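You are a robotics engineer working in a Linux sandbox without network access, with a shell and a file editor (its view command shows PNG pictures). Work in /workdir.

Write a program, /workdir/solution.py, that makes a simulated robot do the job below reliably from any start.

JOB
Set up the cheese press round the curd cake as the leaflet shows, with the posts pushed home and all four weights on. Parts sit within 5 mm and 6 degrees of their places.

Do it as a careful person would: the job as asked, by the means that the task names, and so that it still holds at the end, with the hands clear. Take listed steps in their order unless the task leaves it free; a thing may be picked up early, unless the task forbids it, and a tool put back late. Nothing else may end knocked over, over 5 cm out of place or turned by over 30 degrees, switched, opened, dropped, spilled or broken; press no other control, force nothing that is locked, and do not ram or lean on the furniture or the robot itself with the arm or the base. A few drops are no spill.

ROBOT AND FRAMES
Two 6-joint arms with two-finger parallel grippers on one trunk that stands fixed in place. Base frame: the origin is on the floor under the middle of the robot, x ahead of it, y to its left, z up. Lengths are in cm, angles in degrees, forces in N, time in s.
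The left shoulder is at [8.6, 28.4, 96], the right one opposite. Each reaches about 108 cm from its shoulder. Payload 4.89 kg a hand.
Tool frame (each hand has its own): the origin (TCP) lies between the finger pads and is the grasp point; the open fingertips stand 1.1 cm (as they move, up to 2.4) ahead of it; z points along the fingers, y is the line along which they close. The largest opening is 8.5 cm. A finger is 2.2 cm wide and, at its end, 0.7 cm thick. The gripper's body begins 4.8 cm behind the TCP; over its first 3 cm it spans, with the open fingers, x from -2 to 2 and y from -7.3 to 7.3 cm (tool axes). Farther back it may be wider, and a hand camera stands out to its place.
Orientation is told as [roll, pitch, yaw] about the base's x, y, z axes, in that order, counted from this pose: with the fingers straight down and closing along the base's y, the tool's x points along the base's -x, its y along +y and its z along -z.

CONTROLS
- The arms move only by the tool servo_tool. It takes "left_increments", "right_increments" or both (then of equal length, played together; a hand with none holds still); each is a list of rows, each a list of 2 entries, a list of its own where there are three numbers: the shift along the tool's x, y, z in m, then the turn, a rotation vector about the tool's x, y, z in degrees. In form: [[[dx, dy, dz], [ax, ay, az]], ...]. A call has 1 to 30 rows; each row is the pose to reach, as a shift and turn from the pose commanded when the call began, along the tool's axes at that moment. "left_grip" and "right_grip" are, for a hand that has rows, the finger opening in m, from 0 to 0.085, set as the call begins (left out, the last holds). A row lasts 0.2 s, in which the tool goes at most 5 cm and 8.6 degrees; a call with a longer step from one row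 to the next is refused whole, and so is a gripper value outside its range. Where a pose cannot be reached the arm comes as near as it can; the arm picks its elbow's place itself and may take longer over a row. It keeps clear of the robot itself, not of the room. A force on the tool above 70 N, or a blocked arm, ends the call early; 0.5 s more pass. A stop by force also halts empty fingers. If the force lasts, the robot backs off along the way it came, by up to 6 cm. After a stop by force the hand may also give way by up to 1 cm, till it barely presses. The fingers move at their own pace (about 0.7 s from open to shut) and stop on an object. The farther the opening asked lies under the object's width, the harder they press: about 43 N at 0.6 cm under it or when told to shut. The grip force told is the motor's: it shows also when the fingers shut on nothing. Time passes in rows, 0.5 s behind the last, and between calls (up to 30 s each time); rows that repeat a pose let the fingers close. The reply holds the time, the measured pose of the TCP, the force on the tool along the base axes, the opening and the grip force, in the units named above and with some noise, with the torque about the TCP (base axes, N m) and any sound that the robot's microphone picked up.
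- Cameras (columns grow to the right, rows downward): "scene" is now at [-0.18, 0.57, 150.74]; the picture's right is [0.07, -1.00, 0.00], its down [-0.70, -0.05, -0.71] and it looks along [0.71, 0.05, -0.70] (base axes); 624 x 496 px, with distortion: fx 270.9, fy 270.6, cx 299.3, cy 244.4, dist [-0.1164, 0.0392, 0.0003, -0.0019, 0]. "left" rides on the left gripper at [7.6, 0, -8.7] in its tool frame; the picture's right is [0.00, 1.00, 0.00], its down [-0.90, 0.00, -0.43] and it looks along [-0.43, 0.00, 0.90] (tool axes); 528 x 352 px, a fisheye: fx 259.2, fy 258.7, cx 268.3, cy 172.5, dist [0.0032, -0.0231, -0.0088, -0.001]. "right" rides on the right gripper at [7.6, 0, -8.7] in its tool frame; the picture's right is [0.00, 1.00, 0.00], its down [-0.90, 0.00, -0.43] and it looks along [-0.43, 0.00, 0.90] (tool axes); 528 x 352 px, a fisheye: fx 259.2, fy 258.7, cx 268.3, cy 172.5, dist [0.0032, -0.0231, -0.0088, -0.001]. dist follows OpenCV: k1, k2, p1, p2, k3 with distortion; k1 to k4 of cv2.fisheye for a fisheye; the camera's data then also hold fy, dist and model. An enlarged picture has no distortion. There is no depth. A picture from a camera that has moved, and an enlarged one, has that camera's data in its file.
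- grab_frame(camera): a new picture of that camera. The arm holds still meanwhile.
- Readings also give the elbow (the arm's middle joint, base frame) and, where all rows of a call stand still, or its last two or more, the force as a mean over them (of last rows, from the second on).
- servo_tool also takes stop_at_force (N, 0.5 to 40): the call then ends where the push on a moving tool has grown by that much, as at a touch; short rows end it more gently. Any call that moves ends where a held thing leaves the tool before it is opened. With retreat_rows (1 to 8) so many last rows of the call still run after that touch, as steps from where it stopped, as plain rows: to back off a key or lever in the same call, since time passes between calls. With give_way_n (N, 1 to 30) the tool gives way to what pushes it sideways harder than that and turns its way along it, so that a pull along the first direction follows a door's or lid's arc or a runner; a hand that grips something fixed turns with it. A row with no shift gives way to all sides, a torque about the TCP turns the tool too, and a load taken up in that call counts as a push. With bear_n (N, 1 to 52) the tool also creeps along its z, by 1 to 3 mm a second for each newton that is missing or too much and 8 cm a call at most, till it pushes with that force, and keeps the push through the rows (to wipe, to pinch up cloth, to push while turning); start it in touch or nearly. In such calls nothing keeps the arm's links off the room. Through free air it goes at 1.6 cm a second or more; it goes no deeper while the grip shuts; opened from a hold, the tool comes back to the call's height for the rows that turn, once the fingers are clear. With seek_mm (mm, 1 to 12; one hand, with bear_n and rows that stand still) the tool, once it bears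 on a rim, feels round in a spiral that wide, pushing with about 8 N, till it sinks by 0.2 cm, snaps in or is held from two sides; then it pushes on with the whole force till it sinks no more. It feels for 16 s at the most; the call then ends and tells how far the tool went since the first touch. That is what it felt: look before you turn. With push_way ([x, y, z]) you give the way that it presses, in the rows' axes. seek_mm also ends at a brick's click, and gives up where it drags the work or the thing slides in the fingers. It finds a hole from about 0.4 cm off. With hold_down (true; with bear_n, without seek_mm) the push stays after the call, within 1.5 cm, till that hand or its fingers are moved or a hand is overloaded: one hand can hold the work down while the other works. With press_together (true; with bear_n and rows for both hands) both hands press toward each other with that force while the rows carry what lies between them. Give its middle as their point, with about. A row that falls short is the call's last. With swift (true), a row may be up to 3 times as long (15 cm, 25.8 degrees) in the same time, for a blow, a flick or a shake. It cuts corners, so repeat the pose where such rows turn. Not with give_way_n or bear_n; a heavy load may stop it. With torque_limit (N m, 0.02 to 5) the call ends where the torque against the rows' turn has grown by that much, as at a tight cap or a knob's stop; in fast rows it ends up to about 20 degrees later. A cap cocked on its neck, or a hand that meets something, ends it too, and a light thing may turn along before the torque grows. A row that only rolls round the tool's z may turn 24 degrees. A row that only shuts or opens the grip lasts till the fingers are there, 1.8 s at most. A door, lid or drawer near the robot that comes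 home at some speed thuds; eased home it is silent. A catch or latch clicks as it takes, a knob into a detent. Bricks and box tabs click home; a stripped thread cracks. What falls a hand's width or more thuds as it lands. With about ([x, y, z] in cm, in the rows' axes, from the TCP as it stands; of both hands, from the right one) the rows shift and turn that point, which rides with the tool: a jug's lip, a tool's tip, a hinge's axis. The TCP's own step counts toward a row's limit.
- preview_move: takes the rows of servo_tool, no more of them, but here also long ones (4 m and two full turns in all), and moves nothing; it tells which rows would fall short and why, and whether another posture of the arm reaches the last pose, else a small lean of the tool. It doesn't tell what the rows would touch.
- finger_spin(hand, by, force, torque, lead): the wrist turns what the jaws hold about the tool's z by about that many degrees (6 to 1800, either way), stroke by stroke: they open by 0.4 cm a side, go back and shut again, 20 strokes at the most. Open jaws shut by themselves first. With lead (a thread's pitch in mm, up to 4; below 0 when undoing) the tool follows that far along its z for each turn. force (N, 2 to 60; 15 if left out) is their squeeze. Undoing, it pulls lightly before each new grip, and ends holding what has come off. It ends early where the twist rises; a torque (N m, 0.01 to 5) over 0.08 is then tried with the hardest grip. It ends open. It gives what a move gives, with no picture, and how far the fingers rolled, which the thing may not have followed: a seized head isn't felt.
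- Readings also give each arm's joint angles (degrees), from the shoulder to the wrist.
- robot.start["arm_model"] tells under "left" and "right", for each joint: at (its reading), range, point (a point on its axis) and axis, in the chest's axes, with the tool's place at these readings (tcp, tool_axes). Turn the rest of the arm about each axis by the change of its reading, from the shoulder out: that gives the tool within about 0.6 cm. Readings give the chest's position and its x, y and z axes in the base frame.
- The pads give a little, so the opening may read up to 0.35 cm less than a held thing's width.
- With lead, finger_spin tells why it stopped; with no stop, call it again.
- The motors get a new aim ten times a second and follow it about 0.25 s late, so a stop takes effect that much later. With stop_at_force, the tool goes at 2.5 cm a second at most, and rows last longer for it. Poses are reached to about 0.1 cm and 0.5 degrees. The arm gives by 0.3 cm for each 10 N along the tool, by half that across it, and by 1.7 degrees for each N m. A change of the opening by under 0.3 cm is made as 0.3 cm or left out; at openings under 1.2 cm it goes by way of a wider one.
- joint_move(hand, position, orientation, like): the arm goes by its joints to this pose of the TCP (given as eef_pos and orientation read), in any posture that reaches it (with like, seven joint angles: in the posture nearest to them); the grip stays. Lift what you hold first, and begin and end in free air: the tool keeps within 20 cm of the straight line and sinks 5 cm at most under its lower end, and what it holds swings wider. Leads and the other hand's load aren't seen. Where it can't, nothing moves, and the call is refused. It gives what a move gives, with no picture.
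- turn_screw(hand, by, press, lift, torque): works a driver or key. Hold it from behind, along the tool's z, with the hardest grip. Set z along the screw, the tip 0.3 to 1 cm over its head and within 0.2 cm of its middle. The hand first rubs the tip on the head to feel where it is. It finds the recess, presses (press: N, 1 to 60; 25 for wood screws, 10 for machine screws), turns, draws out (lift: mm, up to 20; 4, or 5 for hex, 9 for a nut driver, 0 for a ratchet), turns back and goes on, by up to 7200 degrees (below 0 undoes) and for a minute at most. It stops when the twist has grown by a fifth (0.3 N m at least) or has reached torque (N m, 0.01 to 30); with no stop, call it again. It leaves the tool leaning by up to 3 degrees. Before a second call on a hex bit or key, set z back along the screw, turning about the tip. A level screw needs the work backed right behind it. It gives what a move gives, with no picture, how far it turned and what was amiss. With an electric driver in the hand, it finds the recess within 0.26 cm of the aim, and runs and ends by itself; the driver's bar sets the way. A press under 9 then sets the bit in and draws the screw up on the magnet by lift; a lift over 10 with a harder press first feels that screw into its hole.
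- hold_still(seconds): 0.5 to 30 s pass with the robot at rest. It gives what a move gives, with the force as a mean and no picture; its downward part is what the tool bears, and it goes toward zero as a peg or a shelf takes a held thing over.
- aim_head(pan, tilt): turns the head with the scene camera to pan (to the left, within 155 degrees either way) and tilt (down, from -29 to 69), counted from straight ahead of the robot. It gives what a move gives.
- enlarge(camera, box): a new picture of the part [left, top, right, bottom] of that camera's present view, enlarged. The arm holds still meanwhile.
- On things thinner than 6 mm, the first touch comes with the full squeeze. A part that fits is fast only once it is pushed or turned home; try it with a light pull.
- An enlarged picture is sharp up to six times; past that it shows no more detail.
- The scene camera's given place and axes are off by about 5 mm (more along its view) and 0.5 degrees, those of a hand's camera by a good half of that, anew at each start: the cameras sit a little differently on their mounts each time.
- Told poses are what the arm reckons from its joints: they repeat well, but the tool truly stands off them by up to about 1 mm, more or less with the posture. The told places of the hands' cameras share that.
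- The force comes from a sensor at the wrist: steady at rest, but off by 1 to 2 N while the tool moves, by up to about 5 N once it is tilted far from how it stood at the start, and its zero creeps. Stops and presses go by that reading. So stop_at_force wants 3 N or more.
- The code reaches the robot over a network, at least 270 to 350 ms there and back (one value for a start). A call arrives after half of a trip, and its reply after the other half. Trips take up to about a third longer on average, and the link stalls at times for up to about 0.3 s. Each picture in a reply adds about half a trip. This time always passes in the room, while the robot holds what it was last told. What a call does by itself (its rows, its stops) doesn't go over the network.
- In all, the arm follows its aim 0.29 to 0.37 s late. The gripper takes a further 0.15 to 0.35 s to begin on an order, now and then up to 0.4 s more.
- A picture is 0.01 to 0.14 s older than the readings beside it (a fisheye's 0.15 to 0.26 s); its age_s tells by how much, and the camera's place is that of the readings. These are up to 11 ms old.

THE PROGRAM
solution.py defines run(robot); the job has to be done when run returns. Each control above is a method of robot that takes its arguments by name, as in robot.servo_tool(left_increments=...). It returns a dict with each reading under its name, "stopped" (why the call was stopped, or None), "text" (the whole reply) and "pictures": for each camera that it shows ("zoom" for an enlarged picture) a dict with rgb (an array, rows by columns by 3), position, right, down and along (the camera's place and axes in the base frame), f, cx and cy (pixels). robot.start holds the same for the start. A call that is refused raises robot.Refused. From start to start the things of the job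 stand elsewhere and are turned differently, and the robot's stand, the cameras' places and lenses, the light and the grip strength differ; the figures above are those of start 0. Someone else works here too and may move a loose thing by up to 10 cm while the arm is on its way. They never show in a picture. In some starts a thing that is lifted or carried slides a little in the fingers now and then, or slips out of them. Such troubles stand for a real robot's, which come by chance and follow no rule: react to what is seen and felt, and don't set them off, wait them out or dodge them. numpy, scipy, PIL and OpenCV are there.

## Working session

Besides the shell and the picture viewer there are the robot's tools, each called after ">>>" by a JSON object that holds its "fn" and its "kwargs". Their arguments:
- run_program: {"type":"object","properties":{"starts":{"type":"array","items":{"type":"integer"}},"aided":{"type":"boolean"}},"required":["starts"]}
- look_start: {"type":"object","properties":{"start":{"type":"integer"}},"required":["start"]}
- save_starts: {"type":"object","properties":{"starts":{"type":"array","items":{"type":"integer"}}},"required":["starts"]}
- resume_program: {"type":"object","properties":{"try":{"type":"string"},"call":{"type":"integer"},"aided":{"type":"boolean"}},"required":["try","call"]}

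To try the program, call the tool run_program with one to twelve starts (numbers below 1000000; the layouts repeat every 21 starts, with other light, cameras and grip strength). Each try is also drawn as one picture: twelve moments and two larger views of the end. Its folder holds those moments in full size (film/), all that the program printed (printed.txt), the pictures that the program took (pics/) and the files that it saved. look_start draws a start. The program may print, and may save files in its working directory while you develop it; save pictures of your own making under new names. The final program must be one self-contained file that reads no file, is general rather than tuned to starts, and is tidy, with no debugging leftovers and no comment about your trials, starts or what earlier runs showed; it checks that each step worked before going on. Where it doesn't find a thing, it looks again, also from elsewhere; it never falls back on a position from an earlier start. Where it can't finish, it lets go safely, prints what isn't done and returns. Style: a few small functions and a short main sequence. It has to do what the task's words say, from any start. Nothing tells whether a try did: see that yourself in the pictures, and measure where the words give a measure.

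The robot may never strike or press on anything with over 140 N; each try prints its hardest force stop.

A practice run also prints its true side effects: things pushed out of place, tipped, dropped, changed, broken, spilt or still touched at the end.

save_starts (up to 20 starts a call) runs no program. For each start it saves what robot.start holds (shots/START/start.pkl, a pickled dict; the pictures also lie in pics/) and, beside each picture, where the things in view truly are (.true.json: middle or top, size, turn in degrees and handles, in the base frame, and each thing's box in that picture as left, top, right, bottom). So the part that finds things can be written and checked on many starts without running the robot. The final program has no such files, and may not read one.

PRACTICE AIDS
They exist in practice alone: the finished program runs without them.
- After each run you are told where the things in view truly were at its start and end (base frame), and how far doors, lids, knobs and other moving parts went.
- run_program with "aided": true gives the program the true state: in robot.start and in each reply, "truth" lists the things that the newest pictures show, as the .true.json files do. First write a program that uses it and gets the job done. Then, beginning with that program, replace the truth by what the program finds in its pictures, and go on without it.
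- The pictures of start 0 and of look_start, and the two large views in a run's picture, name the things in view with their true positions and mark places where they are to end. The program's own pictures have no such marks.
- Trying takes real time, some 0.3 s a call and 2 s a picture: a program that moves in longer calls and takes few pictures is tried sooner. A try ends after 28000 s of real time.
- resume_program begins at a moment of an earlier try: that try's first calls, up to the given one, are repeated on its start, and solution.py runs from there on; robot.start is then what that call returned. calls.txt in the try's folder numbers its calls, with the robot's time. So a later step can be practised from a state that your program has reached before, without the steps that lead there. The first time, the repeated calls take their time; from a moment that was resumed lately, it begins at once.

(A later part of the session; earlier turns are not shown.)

```bash
cd /workdir && ls && wc -l src/*.py && cat src/1_parts.py src/2_*.py
```

```text
__pycache__
bak
dev
pics
runs
shots
solution.py
src
start0
truth.py
  195 src/1_parts.py
  158 src/2_view.py
  135 src/3_find.py
   90 src/4_arm.py
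  153 src/5_plan.py
  169 src/6_rig.py
  200 src/7_bench.py
  252 src/8_job.py
 1352 total
"""Sets up the cheese press as its leaflet shows. Lengths are in cm, angles in degrees."""
import itertools

import cv2
import numpy as np
from scipy.sparse.csgraph import dijkstra
from scipy.spatial.transform import Rotation

UP = np.array([0.0, 0.0, 1.0])


class Trouble(Exception):
    """A step did not go as planned."""


# ---------------------------------------------------------------- poses

def pose(position, rotation=np.eye(3)):
    T = np.eye(4)
    T[:3, :3], T[:3, 3] = rotation, position
    return T


def turn(axes, angles):
    return Rotation.from_euler(axes, angles, degrees=True).as_matrix()


def apply(T, points):
    return np.asarray(points) @ T[:3, :3].T + T[:3, 3]


def shifted(T, shift):
    return pose(T[:3, 3] + shift, T[:3, :3])


def heading(T):
    return np.degrees(np.arctan2(T[1, 0], T[0, 0]))


def lean(T):
    return np.degrees(np.arccos(np.clip(T[2, 2], -1, 1)))


def wrap(angle, period=360.0):
    return (angle + period / 2) % period - period / 2


def unit(v):
    return v / (np.linalg.norm(v, axis=-1, keepdims=True) + 1e-12)


def circle(radius, z, count=48, centre=(0, 0)):
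    a = np.linspace(0, 2 * np.pi, count, endpoint=False)
    return np.c_[centre[0] + radius * np.cos(a), centre[1] + radius * np.sin(a), np.full(count, z)]


# ---------------------------------------------------------------- the parts

class Shape:
    """A turned profile of (radius, height) corners and/or a plate with four holes.

    The origin lies under the middle. The profile runs outward, up and back inward.
    """
    CELL, FAR = 0.025, 9.0

    def __init__(self, colour, profile=(), plate=None, holes=None, studs=()):
        self.colour, self.plate, self.studs = colour, plate, studs
        self.profile = np.array(profile, float).reshape(-1, 2)
        self.holes = [(i * holes[0], j * holes[1]) for i in (-1, 1) for j in (-1, 1)] if holes else []
        self.bore = holes[2] if holes else 0
        self.radius, self.height = self.profile.max(0) if profile else (0, plate[2])
        self.extent = np.hypot(*plate[:2]) if plate else self.radius
        if profile:
            size = np.array([self.height + 2 * self.FAR, self.radius + self.FAR]) / self.CELL
            solid = np.zeros(size.astype(int), np.uint8)
            cv2.fillPoly(solid, [np.round((self.profile + [0, self.FAR]) / self.CELL).astype(np.int32)], 1)
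            outside, inside = (cv2.distanceTransform(m, cv2.DIST_L2, 0) for m in (1 - solid, solid))
            self.field = (outside - inside) * self.CELL

    def distance(self, points):
        """Signed distance of points (own frame) from the surface, up to FAR."""
        distance = np.full(points.shape[:-1], self.FAR)
        if len(self.profile):
            row = np.clip((points[..., 2] + self.FAR) / self.CELL + 0.5, 0, len(self.field) - 1)
            col = np.minimum(np.hypot(points[..., 0], points[..., 1]) / self.CELL + 0.5, self.field.shape[1] - 1)
            distance = self.field[row.astype(int), col.astype(int)]
        if self.plate:
            half = np.array(self.plate) * [1, 1, 0.5]
            beyond = np.abs(points - half * UP) - half
            box = np.linalg.norm(np.maximum(beyond, 0), axis=-1) + np.minimum(beyond.max(-1), 0)
            distance = np.minimum(distance, box)
        for stud in self.studs:
            distance = np.minimum(distance, np.linalg.norm(points - stud, axis=-1) - 0.65)
        return distance

    def skin(self):
        """Points spread over the outside."""
        if self.plate:
            x, y, z = self.plate
            return np.array(list(itertools.product(np.linspace(-x, x, 9), np.linspace(-y, y, 8), [0, z])))
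        heights = np.linspace(0, self.height, int(self.height / 2) + 2)
        return np.vstack([circle(self.radius, z, int(4 + 3 * self.radius)) for z in heights] + [[0, 0, 0]])

    def edges(self, eye):
        """Points and tangents of the outlines and creases that face the eye (own frame)."""
        found = []

        def line(a, b):
            count = int(np.clip(np.linalg.norm(b - a) / 0.35, 2, 30))
            steps = (np.arange(count)[:, None] + 0.5) / count
            found.append((a + steps * (b - a), np.tile(unit(b - a), (count, 1))))

        sides = np.roll(self.profile, -1, 0) - self.profile
        normals = unit(np.c_[sides[:, 1], -sides[:, 0]])
        for k, (r, z) in enumerate(self.profile):
            if r == 0:
                continue
            points = circle(r, z, 64 if r > 1.5 else 24)
            out = unit(points * [1, 1, 0])
            faces = [((n[0] * out + n[1] * UP) * (eye - points)).sum(1) > 0 for n in (normals[k - 1], normals[k])]
            crease = normals[k - 1] @ normals[k] < 0.6
            keep = (faces[0] != faces[1]) | (faces[0] & crease)
            found.append((points[keep], np.cross(UP, out)[keep]))
            if normals[k, 0] > 0.2 and np.linalg.norm(sides[k]) > 0.5:
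                cosine = (r - normals[k, 1] / normals[k, 0] * (eye[2] - z)) / np.hypot(*eye[:2])
                for sign in (-1, 1) if abs(cosine) < 1 else ():
                    a = np.arctan2(eye[1], eye[0]) + sign * np.arccos(cosine)
                    line(*[np.array([p[0] * np.cos(a), p[0] * np.sin(a), p[1]])
                           for p in (self.profile[k], self.profile[k] + sides[k])])
        if self.plate:
            corners = np.array([[1, 1, 1], [-1, 1, 1], [-1, -1, 1], [1, -1, 1]]) * self.plate
            for a, b in zip(corners, np.roll(corners, -1, 0)):
                line(a, b)
            for hole in self.holes:
                points = circle(self.bore, self.plate[2], 24, hole)
                found.append((points, np.cross(UP, unit(points - points.mean(0)))))
        return np.vstack([f[0] for f in found]), np.vstack([f[1] for f in found])


def tube(bore, radius, height):
    return [(bore, 0), (radius, 0), (radius, height), (bore, height)]


SHAPES = {
    "base": Shape("brown", plate=(8.8, 7.2, 3.2), holes=(6.6, 5.1, 0.72), studs=circle(5.5, 3.5, 4)),
    "pan": Shape("blue", [(0, 0), (5, 0), (5, 1.97), (4.7, 1.97), (4.7, 0.35), (2.93, 0.35), (2.8, 0.7), (0, 0.7)]),
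    "curd": Shape("cream", [(0, 0), (2.45, 0), (2.8, 0.45), (2.8, 4.55), (2.45, 5), (0, 5)]),
    "mould": Shape("dark", tube(3.07, 3.36, 7.5)),
    "follower": Shape("yellow", [(0, 0), (2.75, 0), (2.95, 0.2), (2.95, 1.2), (0.89, 1.2),
                                 (0.89, 3.3), (0.7, 3.6), (0, 3.6)]),
    "block": Shape("green", tube(0.98, 1.99, 5)),
    "post": Shape("orange", [(0, 0), (0.4, 0), (0.7, 0.8), (0.7, 18.4), (0.35, 19.2), (0, 19.2)]),
    "board": Shape("yellow", [(0, 1), (0.6, 1), (0.6, 11.5), (0.38, 12.2), (0, 12.2)],
                   plate=(8.8, 7.2, 1.6), holes=(6.6, 5.1, 0.77)),
    "large weight": Shape("dark", tube(0.72, 2.79, 2.73)),
    "small weight": Shape("red", tube(0.72, 2.29, 2.09)),
    "rack": Shape("orange", plate=(5.5, 5.5, 4.5), holes=(3.0, 3.0, 0.8)),
    "leaflet": Shape("white", plate=(15.3, 21.5, 0.1)),
    "saucer": Shape("white", [(0, 0), (3.5, 0), (5.2, 0.7), (0, 0.7)]),
}


class Part:
    def __init__(self, kind, T):
        self.kind, self.shape, self.T = kind, SHAPES[kind], T
        self.squash = np.eye(4)

    @property
    def at(self):
        return self.T[:3, 3]

    @property
    def middle(self):
        return self.point(z=self.shape.height / 2)

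    @property
    def lies(self):
        return 65 < lean(self.T) < 115

    def point(self, x=0.0, y=0.0, z=0.0):
        return apply(self.T, [x, y, z])

    def ends_either_way(self):
        """Gives a lying part each of its two ends for a foot in turn; any other stays as it is."""
        yield self
        if self.lies:
            self.T = self.T @ pose(self.shape.height * UP, turn("x", 180))
            yield self

    def skin(self):
        return apply(self.T, self.shape.skin())

    def distance(self, points):
        return self.shape.distance(apply(np.linalg.inv(self.T @ self.squash), points))


# ---------------------------------------------------------------- pictures and model fitting

class View:
    """A picture with its camera. `mount` is the camera's shared correction: turn (rad), shift."""

    def __init__(self, picture, mount, robot_balls):
        self.data, self.mount, self.robot_balls = picture, mount, robot_balls
        self.rgb = np.asarray(picture["rgb"])
        self.told = pose(picture["position"], Rotation.from_matrix(
            np.c_[picture["right"], picture["down"], picture["along"]]).as_matrix())

    @property
    def T(self):
        return self.told @ pose(self.mount[3:], Rotation.from_rotvec(self.mount[:3]).as_matrix())

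    @property
    def eye(self):
        return self.T[:3, 3]

    def project(self, points):
        c = self.data
        x, y, z = np.moveaxis(apply(np.linalg.inv(self.T), points), -1, 0)
        if c.get("model") == "fisheye":
            r = np.hypot(x, y) + 1e-9
            t = np.minimum(np.arctan2(r, z), 1.3)
            gain = t * np.polyval([*c["dist"][::-1], 1], t * t) / r
            x, y = x * gain, y * gain
        else:
            x, y = x / np.maximum(z, 1e-3), y / np.maximum(z, 1e-3)
            if c.get("model") == "radial":
                k1, k2, p1, p2, k3 = c["dist"]
                r2 = x * x + y * y
                gain = np.polyval([k3, k2, k1, 1], r2)
                x, y = (x * gain + 2 * p1 * x * y + p2 * (r2 + 2 * x * x),
                        y * gain + 2 * p2 * x * y + p1 * (r2 + 2 * y * y))
        return np.stack([c["f"] * x + c["cx"], c.get("fy", c["f"]) * y + c["cy"]], -1)

    def covers(self, uv):
        height, width = self.rgb.shape[:2]
        inside = ((uv > 2) & (uv < [width - 3, height - 3])).all(-1)
        if self.data.get("model") == "fisheye":
            inside &= np.hypot(uv[..., 0] - self.data["cx"], uv[..., 1] - self.data["cy"]) < 0.95 * self.data["f"]
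        return inside

    def pixels_per_cm(self, point):
        return np.linalg.norm(self.project(point + 0.1 * self.T[:3, 1]) - self.project(point)) * 10

    def sees(self, points, parts):
        """Which points are in the picture and hidden neither by the robot nor by these parts."""
        seen = self.covers(self.project(points))
        way, span = unit(self.eye - points), np.linalg.norm(self.eye - points, axis=1)
        centres, radii = self.robot_balls[:, :3] - self.eye, self.robot_balls[:, 3]
        along = -way @ centres.T
        off2 = (centres ** 2).sum(1) - along ** 2
        seen &= ~((off2 < radii ** 2) & (along > radii) & (along - radii < span[:, None])).any(1)
        for part in parts:
            size = np.hypot(part.shape.extent, part.shape.height / 2)
            to_middle = part.middle - points
            mid = (to_middle * way).sum(1)
            near = seen & (mid > -size) & ((to_middle ** 2).sum(1) - mid ** 2 < size ** 2)
            steps = np.clip(mid[near, None] + np.arange(-size, size, 0.15), 0.1, span[near, None])
            rays = points[near, None] + steps[..., None] * way[near, None]
            seen[near] = (part.distance(rays) > -0.06).all(1)
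        return seen

    def outline(self, part, others=()):
        """The part's visible edge points, their tangents and their normals in the picture."""
        T = part.T @ part.squash
        points, tangents = part.shape.edges(apply(np.linalg.inv(T), self.eye))
        points, tangents = apply(T, points), tangents @ T[:3, :3].T
        seen = self.sees(points, {part, *others})
        points, tangents = points[seen], tangents[seen]
        along = unit(self.project(points + 0.05 * tangents) - self.project(points))
        return points, along[:, ::-1] * [1, -1]


def sample(image, uv):
    flat = uv.reshape(-1, uv.shape[-2], 2).astype(np.float32)
    values = cv2.remap(image, flat, None, cv2.INTER_LINEAR, borderMode=cv2.BORDER_REPLICATE)
    return values.reshape(uv.shape[:-1] + image.shape[2:])


def edge_offsets(view, points, normals, reach):
    """How far (px) along each normal the likeliest edge within reach (cm) lies, and its weight."""
    scale = view.pixels_per_cm(points.mean(0))
    half = max(2.0, reach * scale)
    blur = max(0.7, 0.025 * scale)
    image = cv2.GaussianBlur(np.log(view.rgb.astype(np.float32) + 25), (0, 0), blur)
    steps = np.linspace(-half - 1, half + 1, 41)
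    lines = view.project(points)[:, None] + steps[:, None] * normals[:, None]
    profile = sum(sample(image, lines + side * blur * normals[:, None, ::-1] * [1, -1]) for side in (-1.5, 0, 1.5)) / 3
    slope = np.linalg.norm(np.gradient(profile, steps, axis=1), axis=2) * blur
    before, here, after = slope[:, :-2], slope[:, 1:-1], slope[:, 2:]
    strength = here / (here + 0.08) * ((here >= before) & (here > after))
    best = np.argmax(strength * np.exp(-(steps[1:-1] / half) ** 2), axis=1)
    a, b, c, weight = (v[np.arange(len(best)), best] for v in (before, here, after, strength))
    offset = steps[best + 1] + (steps[1] - steps[0]) * 0.5 * (a - c) / np.minimum(a - 2 * b + c, -1e-9)
    return offset, weight * (b > 0.025), scale


def edge_equations(view, part, others, reach):
    """Weighted linear equations for small moves of the part and of the camera's mount."""
    points, normals = view.outline(part, others)
    if len(points) < 8:
        return None
    offset, weight, scale = edge_offsets(view, points, normals, reach)
    uv = view.project(points)
    gain = np.stack([((view.project(points + 0.01 * e) - uv) * normals).sum(1) for e in np.eye(3)], 1) * 100
    for_part = np.c_[np.cross(points - part.middle, gain), gain]
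    local, local_gain = apply(np.linalg.inv(view.T), points), gain @ view.T[:3, :3]
    for_mount = -np.c_[np.cross(local, local_gain), local_gain]
    noise = np.hypot(0.5, 0.3 * reach * scale)
    return for_part / noise, for_mount / noise, offset / noise, weight


def fit(freedoms, views, others=(), reaches=(0.5, 0.3, 0.2, 0.12, 0.12), mounts=(), play=0.4):
    """Moves parts, and the given camera mounts, until their edges lie on those in the views.

    freedoms maps each part to how far it may go: (lean, turn, shift along the table, up); play is the mounts'.
    """
    parts = list(freedoms)
    spread = np.concatenate(
        [[*np.radians([tip, tip, spin * bool(part.shape.plate or part.lies)]), shift, shift, up]
         for part, (tip, spin, shift, up) in freedoms.items()] + [[play / 50] * 3 + [play] * 3] * len(mounts))
    moved = np.zeros(len(spread))
    for reach in reaches:
        rows, offsets, weights = [np.zeros((0, len(spread)))], [[]], [[]]
        for view, (k, part) in itertools.product(views, enumerate(parts)):
            equations = edge_equations(view, part, [*parts, *others], reach)
            if equations:
                block = np.zeros((len(equations[2]), len(spread)))
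                block[:, 6 * k:6 * k + 6] = equations[0]
                for m, mount in enumerate(mounts, len(parts)):
                    block[:, 6 * m:6 * m + 6] = equations[1] * (mount is view.mount)
                rows.append(block * spread), offsets.append(equations[2]), weights.append(equations[3])
        A, b, w = np.vstack(rows), np.concatenate(offsets), np.concatenate(weights)
        step = np.zeros(len(spread))
        for _ in range(6):
            Aw = A.T * (0.3 * w / (1 + (A @ step - b) ** 2))
            step = np.linalg.solve(Aw @ A + np.eye(len(spread)), Aw @ b - moved)
        moved += step
        moves = (step * spread).reshape(-1, 6)
        for part, move in zip(parts, moves):
            middle = part.middle
            part.T = pose(middle + move[3:], Rotation.from_rotvec(move[:3]).as_matrix()) @ shifted(part.T, -middle)
        for mount, move in zip(mounts, moves[len(parts):]):
            mount += move


def support(view, part, others=(), reach=0.1):
    """The share of the part's visible edges that the picture bears out, and how many are visible."""
    points, normals = view.outline(part, others)
    if len(points) < 8:
        return 0.0, 0
    offset, weight, scale = edge_offsets(view, points, normals, 2 * reach)
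    return np.mean((weight > 0) & (np.abs(offset) < max(1.0, reach * scale))), len(points)
```

```bash
cd /workdir && cat src/3_*.py src/4_*.py
```

```text
# ---------------------------------------------------------------- finding things

# Bounds of log red/green, log green/blue and log brightness, against the table top's.
COLOURS = {"brown": ((0.15, 0.0, -1.3), (0.55, 0.35, -0.2)), "orange": ((0.08, 0.15, -0.8), (0.5, 0.6, 0.3)),
           "yellow": ((-0.16, 0.04, -0.1), (0.2, 0.55, 0.7)), "cream": ((-0.22, -0.2, 0.18), (0.03, 0.35, 0.9)),
           "white": ((-0.32, -0.32, 0.0), (-0.02, -0.04, 1.0)), "blue": ((-0.8, -0.6, -0.6), (-0.15, -0.17, 0.6)),
           "green": ((-1.0, -0.02, -1.2), (-0.28, 0.55, 0.3)), "red": ((0.3, -0.45, -1.3), (2.2, 0.12, 0.2)),
           "dark": ((-0.22, -0.32, -2.5), (0.14, 0.15, -0.3))}
WORK_AREA = np.array([[54, -66], [114, 66]])
ROLLING = ("curd", "mould", "block", "post", "large weight", "small weight")


def grid(area, step, height):
    x, y = np.meshgrid(*(np.arange(low, high, step) for low, high in np.transpose(area)))
    return np.c_[x.ravel(), y.ravel(), np.full(x.size, height)]


def colour_match(view, colour, table, known):
    """1 where the picture has this colour, else 0; a little where a known thing shows."""
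    image = np.log(cv2.GaussianBlur(view.rgb, (0, 0), 0.8) + 8.0) @ [[1, 0, 1 / 3], [-1, 1, 1 / 3], [0, -1, 1 / 3]]
    spots = grid(WORK_AREA + [[8, 8], [-10, -8]], 2.0, table)
    image -= np.median(sample(image, view.project(spots[view.sees(spots, ())])), axis=0)
    match = cv2.inRange(image, *COLOURS[colour]).astype(np.float32) / 255
    for part in known:
        outline = view.project(part.skin())
        if view.covers(outline).any():
            cv2.fillConvexPoly(match, cv2.convexHull(np.clip(outline, -3000, 3000).astype(np.int32)), 0.15)
    return match


def standing(kind):
    """How a thing may stand, at the origin."""
    if kind == "leaflet":
        return [pose(13 * UP, turn("yz", [-58, yaw])) for yaw in range(-20, 21, 2)]
    return [pose([0, 0, 0], turn("z", yaw)) for yaw in (range(0, 180, 4) if SHAPES[kind].plate else [0])]


def lying(kind):
    """How a thing may lie on its side, at the origin and with its own x pointing down."""
    shape = SHAPES[kind]
    yaws = range(0, 180, 4 if shape.height > 10 else 12) if kind in ROLLING else ()
    return [pose(shape.radius * UP, turn("yz", [90, yaw])) @ pose(-shape.height / 2 * UP) for yaw in yaws]


def colour_fill(view, match, shape, T, shifts):
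    """How much more of the colour lies within the outline than round it, for each shift of the pose."""
    skin = shape.skin()
    spokes = skin - skin.mean(0)
    inner, outer = (sample(match, view.project(shifts[:, None] + apply(T, points))).mean(1)
                    for points in (skin - 0.2 * spokes, skin + unit(spokes) * (1 + shape.extent / 8)))
    return inner - 0.5 * outer


def colour_guesses(view, match, kind, rests, level):
    """The few spots at this level on which the thing's colour suggests that it rests."""
    shape = SHAPES[kind]
    spots = grid(WORK_AREA + [[0, 0], [12 * (kind == "leaflet"), 0]], 0.6 + shape.extent / 15, level)
    uv = view.project(spots + apply(rests[0], shape.height / 2 * UP))
    spots = spots[view.covers(uv) & (sample(cv2.dilate(match, np.ones((15, 15))), uv) > 0.5)]
    rests = rests[::8 if shape.plate else 2]
    scores = np.max([colour_fill(view, match, shape, T, spots) for T in rests], axis=0) if len(spots) else [0]
    guesses = []
    while len(guesses) < (4 if shape.plate else 10) and max(scores) > max(0.18, 0.4 * guesses[0][0] if guesses else 0):
        guesses.append((scores.max(), spots[scores.argmax()]))
        scores[np.linalg.norm(spots - guesses[-1][1], axis=1) < 1 + shape.extent] = 0
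    return [spot for _, spot in guesses]


def snap(view, kind, poses, known, span):
    """Of these poses, each shifted along the table by up to span, the one that meets most edges, with its score."""
    scale = view.pixels_per_cm(poses[0][:3, 3])
    blur, step = max(0.8, 0.06 * scale), 0.25 + span / 40
    image = cv2.GaussianBlur(np.log(view.rgb.astype(np.float32) + 25), (0, 0), blur)
    down, right = np.gradient(image * blur, axis=(0, 1))
    slopes = [np.linalg.norm(np.cos(a) * right + np.sin(a) * down, axis=2) for a in np.arange(8) * np.pi / 8]
    square = np.ones((2 * int(step * scale / 2) + 1,) * 2, np.uint8)
    edges = np.array([cv2.dilate(s / (s + 0.06), square) - across / (across + 0.06)
                      for s, across in zip(slopes, slopes[4:] + slopes[:4])])
    shifts, best = grid([[-span, -span], [span, span]], step, 0), (-np.inf, poses[0])
    for T in poses:
        points, normals = view.outline(Part(kind, T), known)
        points, normals = points[::len(points) // 90 + 1], normals[::len(points) // 90 + 1]
        uv = view.project(shifts[:, None] + points)
        inside = view.covers(uv)
        col, row = np.moveaxis(np.round(uv * inside[..., None]).astype(int), -1, 0)
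        way = np.round(np.arctan2(normals[:, 1], normals[:, 0]) * 8 / np.pi).astype(int) % 8
        scores = (edges[way, row, col] * inside).sum(1) / (len(points) + 10)
        best = max(best, (scores.max(), shifted(T, shifts[scores.argmax()])), key=lambda pair: pair[0])
    return best


def evidence(part, views, known, reach=0.15):
    """The share of the part's edges that the views bear out; less where little of it shows."""
    shares, counts = np.transpose([support(view, part, known, reach) for view in views])
    return shares @ counts / (counts.sum() + 15)


def refuted(part, views, known):
    """Whether the part should show plainly in the views, but does not."""
    shares, counts = np.transpose([support(view, part, known, 0.15) for view in views])
    return counts.sum() > 25 and shares @ counts < 0.53 * counts.sum()


def overlaps(part, others):
    return any(other.distance(part.skin()).min() < -0.5 or np.linalg.norm(other.middle - part.middle) < 1
               for other in others)


def colour_share(part, views, table, known):
    """How well the part's colour fills its outline, in the view that shows this best."""
    fills = [colour_fill(view, colour_match(view, part.shape.colour, table, known), part.shape, part.T, np.zeros((1, 3)))
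             for view in views if view.sees(part.middle[None], known)[0]]
    return np.max(fills, initial=0)


def find(kind, views, table, known, ways, heights=(0,), loose=0):
    """The thing of this kind, other than the known ones, that the views bear out best, or None.

    It is sought in these ways of resting and at these heights over the table, and may lean by `loose`.
    """
    best, found, shape = 0.55, None, SHAPES[kind]
    for view, rests, height in itertools.product(views, filter(None, (way(kind) for way in ways)), heights):
        match = colour_match(view, shape.colour, table, known)
        guesses = [snap(view, kind, [shifted(T, spot) for T in rests], known, 2 + shape.extent / 6)
                   for spot in colour_guesses(view, match, kind, rests, table + height)]
        for _, T in sorted(guesses, key=lambda guess: -guess[0])[:3]:
            part = Part(kind, T)
            fit({part: (loose, 5, 0.5, 0.2 + loose / 20)}, views, known, (0.6, 0.4, 0.3, 0.2))
            share = evidence(part, views, known)
            fill = colour_fill(view, match, shape, part.T, np.zeros((1, 3)))[0]
            if share > best and fill > 0.2 and not overlaps(part, known):
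                best, found = share, part
            if best > 0.88:
                return found
    return found

# ---------------------------------------------------------------- the arms

FINGERS_DOWN = np.diag([-1.0, 1.0, -1.0])


def attitude(azimuth, tilt):
    """Fingers tilted from straight down toward the azimuth, with the camera on the upper side."""
    return turn("ZY", [azimuth, -tilt]) @ FINGERS_DOWN @ turn("z", 180)


def fingertip(gap):
    """How far the fingertips stand ahead of the TCP."""
    return np.interp(gap, [1.4, 3.0, 5.6, 7.0, 8.5], [2.43, 2.38, 2.08, 1.7, 1.1])


def hand_balls(gap):
    """Balls (x, y, z, radius) that fill the gripper and its camera, in the tool frame."""
    y, z = gap / 2, fingertip(gap)
    half = [(0.72, y + 0.36, z - 0.38, 0.4), (0, y + 0.36, z - 0.38, 0.4), (0.45, y + 0.7, z - 1.2, 0.7),
            (0.3, y + 0.82, z - 2.2, 0.85), (0.3, y + 0.82, z - 3.2, 0.85), (0, 1, -6.8, 2), (0, 2.2, -8.8, 2)]
    half += list(np.linspace((1, y + 1.1, z - 4.5, 0.9), (1.1, 1.4, -8.2, 0.9), 4)[:3])
    half += list(np.linspace((0.7, y + 2.5, z - 5.2, 1.1), (0.7, 5.7 + 0.1 * gap, -8.4, 1.2), 4))
    balls = [np.multiply(b, [i, j, 1, 1]) for b in half for i in ((-1, 1) if b[0] else (1,)) for j in (-1, 1)]
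    balls += [(*p, 1.4) for p in circle(2.6, -11.7, 8)]
    return np.array(balls + [(0, 0, -14.3, 4), (-4.3, 0, -9.8, 1.9), (-4.3, 0, -11.2, 1.9),
                             (8.1, 0, -10.3, 2.3), (5.3, 0, -11.6, 1)])


def between(A, B, shares):
    """Poses on the straight way from A to B."""
    shares = np.asarray(shares, float)[:, None]
    twist = Rotation.from_matrix(A[:3, :3].T @ B[:3, :3]).as_rotvec()
    poses = np.tile(np.eye(4), (len(shares), 1, 1))
    poses[:, :3, :3] = A[:3, :3] @ Rotation.from_rotvec(shares * twist).as_matrix()
    poses[:, :3, 3] = A[:3, 3] + shares * (B[:3, 3] - A[:3, 3])
    return poses


def separation(A, B):
    """Distance and angle between two poses."""
    return np.linalg.norm(B[:3, 3] - A[:3, 3]), np.degrees(Rotation.from_matrix(A[:3, :3].T @ B[:3, :3]).magnitude())


class Linkage:
    """An arm's geometry, in the posture with the elbow up."""

    def __init__(self, model, chest):
        points, across = np.array(model["point"]), np.array(model["axis"][1])
        self.origin = chest + points[0]
        self.sides = (points - points[0]) @ across
        flat = points - self.sides[:, None] * across
        self.upper, self.fore = np.linalg.norm(np.diff(flat[2:5], axis=0), axis=1)
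        self.wrist = abs((points[6] - points[5]) @ model["axis"][5])
        self.tool = abs((np.array(model["tcp"]) - points[5]) @ np.array(model["tool_axes"])[2])
        self.roll_limit = model["range"][6][1]

    def solve(self, poses):
        """For tool poses: the spare reach (below 0: not reached), the last joint's angle, and balls round the links.

        Each ball has two radii: that which shows in pictures, and a padded one that must be kept free.
        """
        x, z = poses[:, :3, 0], poses[:, :3, 2]
        hand = poses[:, :3, 3] - self.tool * z - self.origin
        span = np.maximum(np.hypot(hand[:, 0], hand[:, 1]), 20)
        a = np.arctan2(hand[:, 1], hand[:, 0]) - np.arcsin(self.sides[5] / span)
        ahead, across = np.c_[np.cos(a), np.sin(a), 0 * a], np.c_[-np.sin(a), np.cos(a), 0 * a]
        axis = unit(np.cross(z, across))
        wrist = hand - self.wrist * axis - self.sides[5] * across
        length = np.linalg.norm(wrist, axis=1)
        opening = np.arccos(np.clip((self.upper ** 2 + length ** 2 - self.fore ** 2) / (2 * self.upper * length), -1, 1))
        rise = (np.arcsin(wrist[:, 2] / length) + opening)[:, None]
        elbow = self.upper * (np.cos(rise) * ahead + np.sin(rise) * UP)
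        roll = np.degrees(np.arctan2((np.cross(-axis, x) * z).sum(1), -(axis * x).sum(1)))
        fine = ((np.abs(roll) < self.roll_limit - 3) & (np.abs((z * across).sum(1)) < 0.9) & (length > 30)
                & ((axis * ahead).sum(1) > -0.2))
        spare = np.where(fine, self.upper + self.fore - 0.3 - length, -1)
        shoulder, offset, joint = self.sides[1] * across, self.sides[3] * across, hand - self.wrist * axis
        links = [(shoulder, elbow + shoulder, 7, 5.8, 6.5), (elbow + shoulder, elbow, 3, 6.2, 6.5),
                 (elbow + offset, wrist + offset, 14, 4.4, 6.5), (wrist - 2 * offset, joint, 6, 4.4, 4.7),
                 (joint - 2.5 * axis, hand, 6, 4.4, 4.7), (hand - 2.5 * z, hand + 7 * z, 5, 4.3, 4.6)]
        centres = np.concatenate([np.linspace(p, q, n, axis=1) for p, q, n, _, _ in links], 1) + self.origin
        return spare, roll, centres, np.vstack([[radii] * n for _, _, n, *radii in links])

    def balls(self, poses, carried, padded):
        """Centres and radii of the links' balls and of balls that ride on the tool."""
        centres, radii = self.solve(poses)[2:]
        riding = carried[:, :3] @ poses[:, :3, :3].transpose(0, 2, 1) + poses[:, None, :3, 3]
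        return np.concatenate([centres, riding], 1), np.r_[radii[:, int(padded)], carried[:, 3]]
```

```bash
cd /workdir && cat src/5_*.py src/6_*.py
```

```text
# ---------------------------------------------------------------- planning

# Width between the fingers, height of their lowest corner on the part, and distance from its middle.
GRIPS = {"pan": (0.3, 0.75, 4.85), "curd": (5.6, 1.7, 0), "mould": (6.72, 4.0, 0), "follower": (1.78, 1.6, 0),
         "block": (3.98, 2.3, 0), "post": (1.4, 14.6, 0), "board": (1.2, 7.6, 0),
         "large weight": (5.58, 0.3, 0), "small weight": (4.58, 0.3, 0)}
TILTS = (15, 24, 32, 39, 46, 53, 60)
TILTS_IF_LYING = (53, 60, 68, 75, 82, 90)
MARGIN = 1.0


def opening(kind, play=1.7):
    return min(GRIPS[kind][0] + play, 8.5)


def grasps(part):
    """Tool poses in the part's frame, with their style (tilt, side) and azimuth."""
    width, low, reach = GRIPS[part.kind]
    found = []
    for tilt, side, azimuth in itertools.product(TILTS_IF_LYING if part.lies else TILTS, {-reach, reach}, range(0, 360, 6)):
        R, sine, cosine = attitude(azimuth, tilt), np.sin(np.radians(tilt)), np.cos(np.radians(tilt))
        back = max(1.3 * sine + 1.1 * cosine + 0.15 - width / 2, 0) if part.lies else 0
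        pad = turn("z", azimuth) @ [-back, 0, low + 1.3 * cosine + 1.1 * sine] + side * R[:, 1]
        found.append((pose(pad - (fingertip(width) - 1.3) * R[:, 2], R), tilt, side, azimuth))
    return [np.array(column) for column in zip(*found)]


def carried_balls(kind, grasp):
    """The hand's balls together with the skin of the part that it holds (grasp: the tool in the part's frame)."""
    skin = apply(np.linalg.inv(grasp), SHAPES[kind].skin())
    return np.vstack([hand_balls(GRIPS[kind][0]), np.c_[skin, np.zeros(len(skin))]])


class Room:
    """What an arm has to keep clear of: the table, the things on it and whatever stands behind them."""

    def __init__(self, table, back, parts):
        self.table, self.back, self.parts = table, back, list(parts)

    def without(self, *parts):
        return Room(self.table, self.back, [p for p in self.parts if p not in parts])

    def plus(self, *parts):
        return Room(self.table, self.back, [*self.parts, *parts])

    def clearance(self, arm, poses, balls):
        """The least gap to anything at each tool pose, up to 3; -1 where the pose is out of reach."""
        least = np.where(arm.solve(poses)[0] > 0, 3.0, -1.0)
        reached = least > 0
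        centres, radii = arm.balls(poses[reached], balls, padded=True)
        gaps = np.minimum(centres[..., 2] - self.table + 1.5 * (radii < 1), self.back - centres[..., 0]) - radii
        for part in self.parts:
            size = np.hypot(part.shape.extent, part.shape.height / 2) + 3
            near = ((centres - part.middle) ** 2).sum(-1) < (size + radii) ** 2
            distance = np.full(near.shape, np.inf)
            distance[near] = part.distance(centres[near])
            gaps = np.minimum(gaps, distance - radii)
        least[reached] = np.minimum(gaps.min(1), 3.0)
        return least

    def is_free(self, arm, A, B, balls, margin=MARGIN):
        distance, angle = separation(A, B)
        poses = between(A, B, np.linspace(0, 1, int(distance / 1.2 + angle / 3) + 3))
        return (self.clearance(arm, poses, balls) >= margin).all()

    def route(self, arm, start, goal, balls):
        """The shortest free way found from start to goal, as a list of poses, or None."""
        margin = min(MARGIN, *(self.clearance(arm, np.array([start, goal]), balls) - 0.15))
        if margin < -0.5:
            return None
        if self.is_free(arm, start, goal, balls, margin):
            return [goal]
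        rng = np.random.default_rng(0)
        nodes = between(start, goal, np.clip(rng.uniform(-0.2, 1.2, 300), 0, 1))
        nodes[:, :3, 3] += rng.normal([-4, 0, 0], [8, 8, 0], (300, 3)) + rng.uniform(0, 22, (300, 1)) * UP
        nodes[:, :3, :3] = turn("z", rng.normal(0, 8, (300, 1))) @ nodes[:, :3, :3]
        nodes = np.concatenate([[shifted(T, rise * UP) for T in (start, goal) for rise in (3, 7, 12, 18)], nodes])
        nodes = np.concatenate([[start, goal], nodes[self.clearance(arm, nodes, balls) > 1.5][:70]])
        cost = np.linalg.norm(nodes[:, None, :3, 3] - nodes[:, :3, 3], axis=2) + 4
        cost[0, 1] = cost[1, 0] = np.inf
        checked = set()
        while len(checked) < 250:
            length, before = dijkstra(cost, indices=0, return_predecessors=True)
            if np.isinf(length[1]):
                break
            way = [1]
            while way[0] != 0:
                way.insert(0, before[way[0]])
            for a, b in zip(way, way[1:]):
                if (a, b) not in checked:
                    checked.add((a, b))
                    if not self.is_free(arm, nodes[a], nodes[b], balls, margin):
                        cost[a, b] = cost[b, a] = np.inf
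                        break
            else:
                return [nodes[k] for k in way[1:]]
        return None


def stance_costs(room, arm, part, tools, rise):
    """How awkward each tool pose on the part is, when it is entered and left from `rise` above; inf if unfit."""
    room, balls = room.plus(part), hand_balls(opening(part.kind))
    gap, spare = np.full(len(tools), 3.0), np.full(len(tools), 6.0)
    for height in np.linspace(0, rise, int(rise / 2.5) + 2):
        fit_so_far = gap > 0
        poses = tools[fit_so_far] + pose(height * UP) - np.eye(4)
        own = Room(-np.inf, np.inf, [part]).clearance(arm, poses, balls)
        rest = room.without(part).clearance(arm, poses, balls)
        gap[fit_so_far] = np.minimum(gap[fit_so_far], np.where(own > 0.3, rest, -1))
        spare[fit_so_far] = np.minimum(spare[fit_so_far], arm.solve(poses)[0])
    roll = np.abs(arm.solve(tools)[1])
    cost = 3 / np.maximum(gap, 0.01) + 2 / (np.maximum(spare, 0) + 0.5) + 6 / np.maximum(arm.roll_limit - 3 - roll, 1)
    return np.where(gap > 0, cost + (180 - roll) / 90, np.inf)


def plan_taking(room, arms, part, goal, rise):
    """The arm and the grasp (part's frame) that best bring the part to the goal, by way of `rise` above both."""
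    room = room.without(part)
    local, tilt, side, azimuth = grasps(part)
    alike = (tilt[:, None] == tilt) & (side[:, None] == side)
    if part.shape.plate:
        alike &= (azimuth[:, None] - azimuth) % 180 == 0
    if part.lies:
        alike &= azimuth[:, None] == 0
    style = (90 - tilt) / 5 if part.lies and part.kind == "post" else abs(tilt - 39) / 15
    options = []
    for arm in arms:
        taking = stance_costs(room, arm, part, part.T @ local, rise)
        setting = stance_costs(room, arm, Part(part.kind, goal), goal @ local, rise)
        twist = np.abs(arm.solve(part.T @ local)[1][:, None] - arm.solve(goal @ local)[1])
        cost = np.where(alike & (twist < 150), taking[:, None] + setting + twist / 150 + style, np.inf)
        options += [(cost[i, j], i, j, arm) for i, j in enumerate(cost.argmin(1)) if np.isfinite(cost[i, j])]
    for _, i, j, arm in sorted(options, key=lambda option: option[0])[:40:1 if part.lies else 3]:
        take, leave = shifted(part.T @ local[i], rise * UP), shifted(goal @ local[j], rise * UP)
        if room.route(arm, take, leave, carried_balls(part.kind, local[i])):
            return arm, local[i]
    return None


def plan_setting(room, arm, part, grasp, goal, rise):
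    """How the held part is best turned about the upright at the goal, and the way to `rise` above it."""
    room = room.without(part)
    spins = np.array([pose([0, 0, 0], turn("z", a)) for a in range(0, 360, 180 if part.shape.plate else 6)])
    tools = goal @ spins @ grasp
    cost = stance_costs(room, arm, Part(part.kind, goal), tools, rise) + np.abs(arm.solve(tools)[1] - arm.roll()) / 150
    for k in np.argsort(cost)[:12]:
        way = np.isfinite(cost[k]) and room.route(arm, arm.T, shifted(tools[k], rise * UP), carried_balls(part.kind, grasp))
        if way:
            return spins[k], way
    return None



# ---------------------------------------------------------------- driving the robot

CAMERA_PLACE = np.array([7.6, 0.0, -8.65])
CAMERA_AXES = np.array([[0, -0.903, -0.43], [1, 0, 0], [0, -0.43, 0.903]])


def eased(distance, angle, stride):
    """Shares of a straight move, one to a row, that start and end slowly."""
    for count in itertools.count(1):
        speeds = np.minimum(np.minimum(np.arange(1, count + 1), np.arange(count, 0, -1)), 3)
        if max(distance / stride, angle / 7.5) * speeds.max() <= speeds.sum():
            return np.cumsum(speeds) / speeds.sum()


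class Arm(Linkage):
    def __init__(self, rig, name):
        super().__init__(rig.reading["arm_model"][name], np.array(rig.reading["chest position"]))
        self.rig, self.name = rig, name
        self.home = np.array([44.0, np.sign(self.origin[1]) * 48, 112.0])

    def read(self, what):
        return np.array(self.rig.reading[f"{self.name}_{what}"], float)

    @property
    def T(self):
        return pose(self.read("eef_pos"), turn("xyz", self.read("orientation")) @ FINGERS_DOWN)

    @property
    def gap(self):
        return float(self.read("finger_gap"))

    @property
    def holds(self):
        return self.gap > 0.15 and self.read("gripper_force") > 0.8

    def roll(self, T=None):
        """The last joint's angle at a tool pose, or now."""
        return self.solve((self.T if T is None else T)[None])[1][0]

    def servo(self, poses, gap=None, **options):
        """One call through these poses. Returns why it stopped early, or None."""
        steps = np.linalg.inv(self.T) @ np.array(poses)
        turns = Rotation.from_matrix(steps[:, :3, :3]).as_rotvec(degrees=True)
        options[f"{self.name}_increments"] = np.stack([steps[:, :3, 3] / 100, turns], 1).tolist()
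        if gap is not None:
            options[f"{self.name}_grip"] = gap / 100
        return self.rig.call("servo_tool", **options)["stopped"]

    def move(self, goal, stride=4.0):
        """A straight move, `stride` to a row at most."""
        for _ in range(12):
            poses = between(self.T, goal, [*eased(*separation(self.T, goal), stride), 1])
            stopped = self.servo(poses[:30])
            if not stopped and len(poses) <= 30:
                return
            if stopped and not ("left the tool" in stopped and self.holds):
                break
        raise Trouble(f"the {self.name} arm did not get to its goal: {stopped}")

    def travel(self, way, stride=4.0):
        for goal in way:
            self.move(goal, stride)

    def rise(self, height):
        self.move(shifted(self.T, height * UP), 1.2)

    def settle(self, goal, point=(0, 0, 0)):
        """Corrects what a move left over, so that above all this point of the tool's frame comes out right."""
        if separation(self.T, goal)[1] > 0.8:
            self.move(goal, 2.0)
        for _ in range(3):
            error = apply(goal, point) - apply(self.T, point)
            if np.linalg.norm(error) > 0.07:
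                self.move(shifted(self.T, error), 2.0)

    def lower(self, depth, force, stride):
        """Goes straight down, `stride` to a row, but no farther than till the push has grown by force."""
        top = self.T
        poses = [shifted(top, -d * UP) for d in np.linspace(0, depth, int(abs(depth) / stride) + 2)[1:]]
        for k in range(0, len(poses), 30):
            if self.servo(poses[k:k + 30], stop_at_force=force):
                break

    def grip(self, gap):
        self.servo([self.T] * 3, gap)

    def squeeze(self):
        """The grip force, as the mean of several readings."""
        return np.mean([self.rig.call("hold_still", seconds=0.5)[f"{self.name}_gripper_force"] for _ in range(4)])

    def grip_softly(self, width):
        """Closes on something soft till it is just held.

        Jaws that stall short of the opening asked squeeze hard. So each step asks for a little less than their
        least change of 0.3, which takes them just past that opening.
        """
        self.grip(width + 0.15)
        for _ in range(10):
            self.grip(self.gap - 0.27)
            if self.squeeze() > 1.9 and self.gap < width - 0.5 or self.gap < width - 0.8:
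                return

    def parked(self, roll):
        """The home pose, fingers down, with the last joint at this angle."""
        T = pose(self.home, FINGERS_DOWN)
        return T @ pose([0, 0, 0], turn("z", roll - self.roll(T)))

    def roll_to(self, roll):
        self.travel([self.parked(r) for r in np.linspace(self.roll(), roll, int(abs(roll - self.roll()) / 150) + 2)[1:]])

    def watch(self, point):
        """From home, turns the camera on the point, so that it sees it from the side."""
        way = point - self.home
        T = pose(self.home, turn("ZY", [np.degrees(np.arctan2(way[1], way[0])), -45]) @ FINGERS_DOWN)
        if separation(self.T, T)[1] > 5:
            self.roll_to(self.roll(T))
            self.move(T)


class Rig:
    """The robot: its arms, its cameras and its newest readings."""

    def __init__(self, robot):
        self.robot, self.reading = robot, dict(robot.start)
        self.arms = [Arm(self, "left"), Arm(self, "right")]
        self.mounts = {name: np.zeros(6) for name in ("left", "right", "scene")}
        self.lenses, self.snaps = dict(robot.start["pictures"]), 0

    def call(self, control, **arguments):
        try:
            reply = getattr(self.robot, control)(**arguments)
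        except self.robot.Refused as refusal:
            raise Trouble(f"{control} was refused: {refusal}") from refusal
        self.reading.update(reply)
        self.snaps += "snap" in str(reply.get("heard"))
        return reply

    def view(self, camera, picture):
        balls = []
        for arm in self.arms:
            centres, radii = arm.balls(arm.T[None], hand_balls(arm.gap), padded=False)
            balls.append(np.c_[centres[0], radii + 0.15])
            if arm.name == camera:
                picture = {**picture, "position": apply(arm.T, CAMERA_PLACE)}
        return View(picture, self.mounts[camera], np.vstack(balls))

    def sight(self, camera):
        """What the camera takes in as it stands now, without a new picture."""
        picture = self.lenses[camera]
        for arm in self.arms:
            if arm.name == camera:
                picture = {**picture, **dict(zip(("right", "down", "along"), (arm.T[:3, :3] @ CAMERA_AXES).T))}
        return self.view(camera, picture)

    def aim_head(self, pan, tilt):
        self.call("aim_head", pan=pan, tilt=tilt)
        self.lenses["scene"] = self.call("grab_frame", camera="scene")["pictures"]["scene"]

    def look(self, camera, points):
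        """An enlarged picture that holds these points as far as the camera takes them in."""
        sight = self.sight(camera)
        size = np.array(sight.rgb.shape[1::-1])
        uv = sight.project(np.asarray(points))
        half = np.clip(np.ptp(uv, axis=0) / 2 + 5, size / 11, size * [0.38, 0.5])
        middle = np.clip((uv.min(0) + uv.max(0)) / 2, half + size * [0.06, 0], size * [0.94, 1] - half)
        box = [int(v) for v in (*(middle - half), *(middle + half))]
        return self.view(camera, self.call("enlarge", camera=camera, box=box)["pictures"]["zoom"])
```

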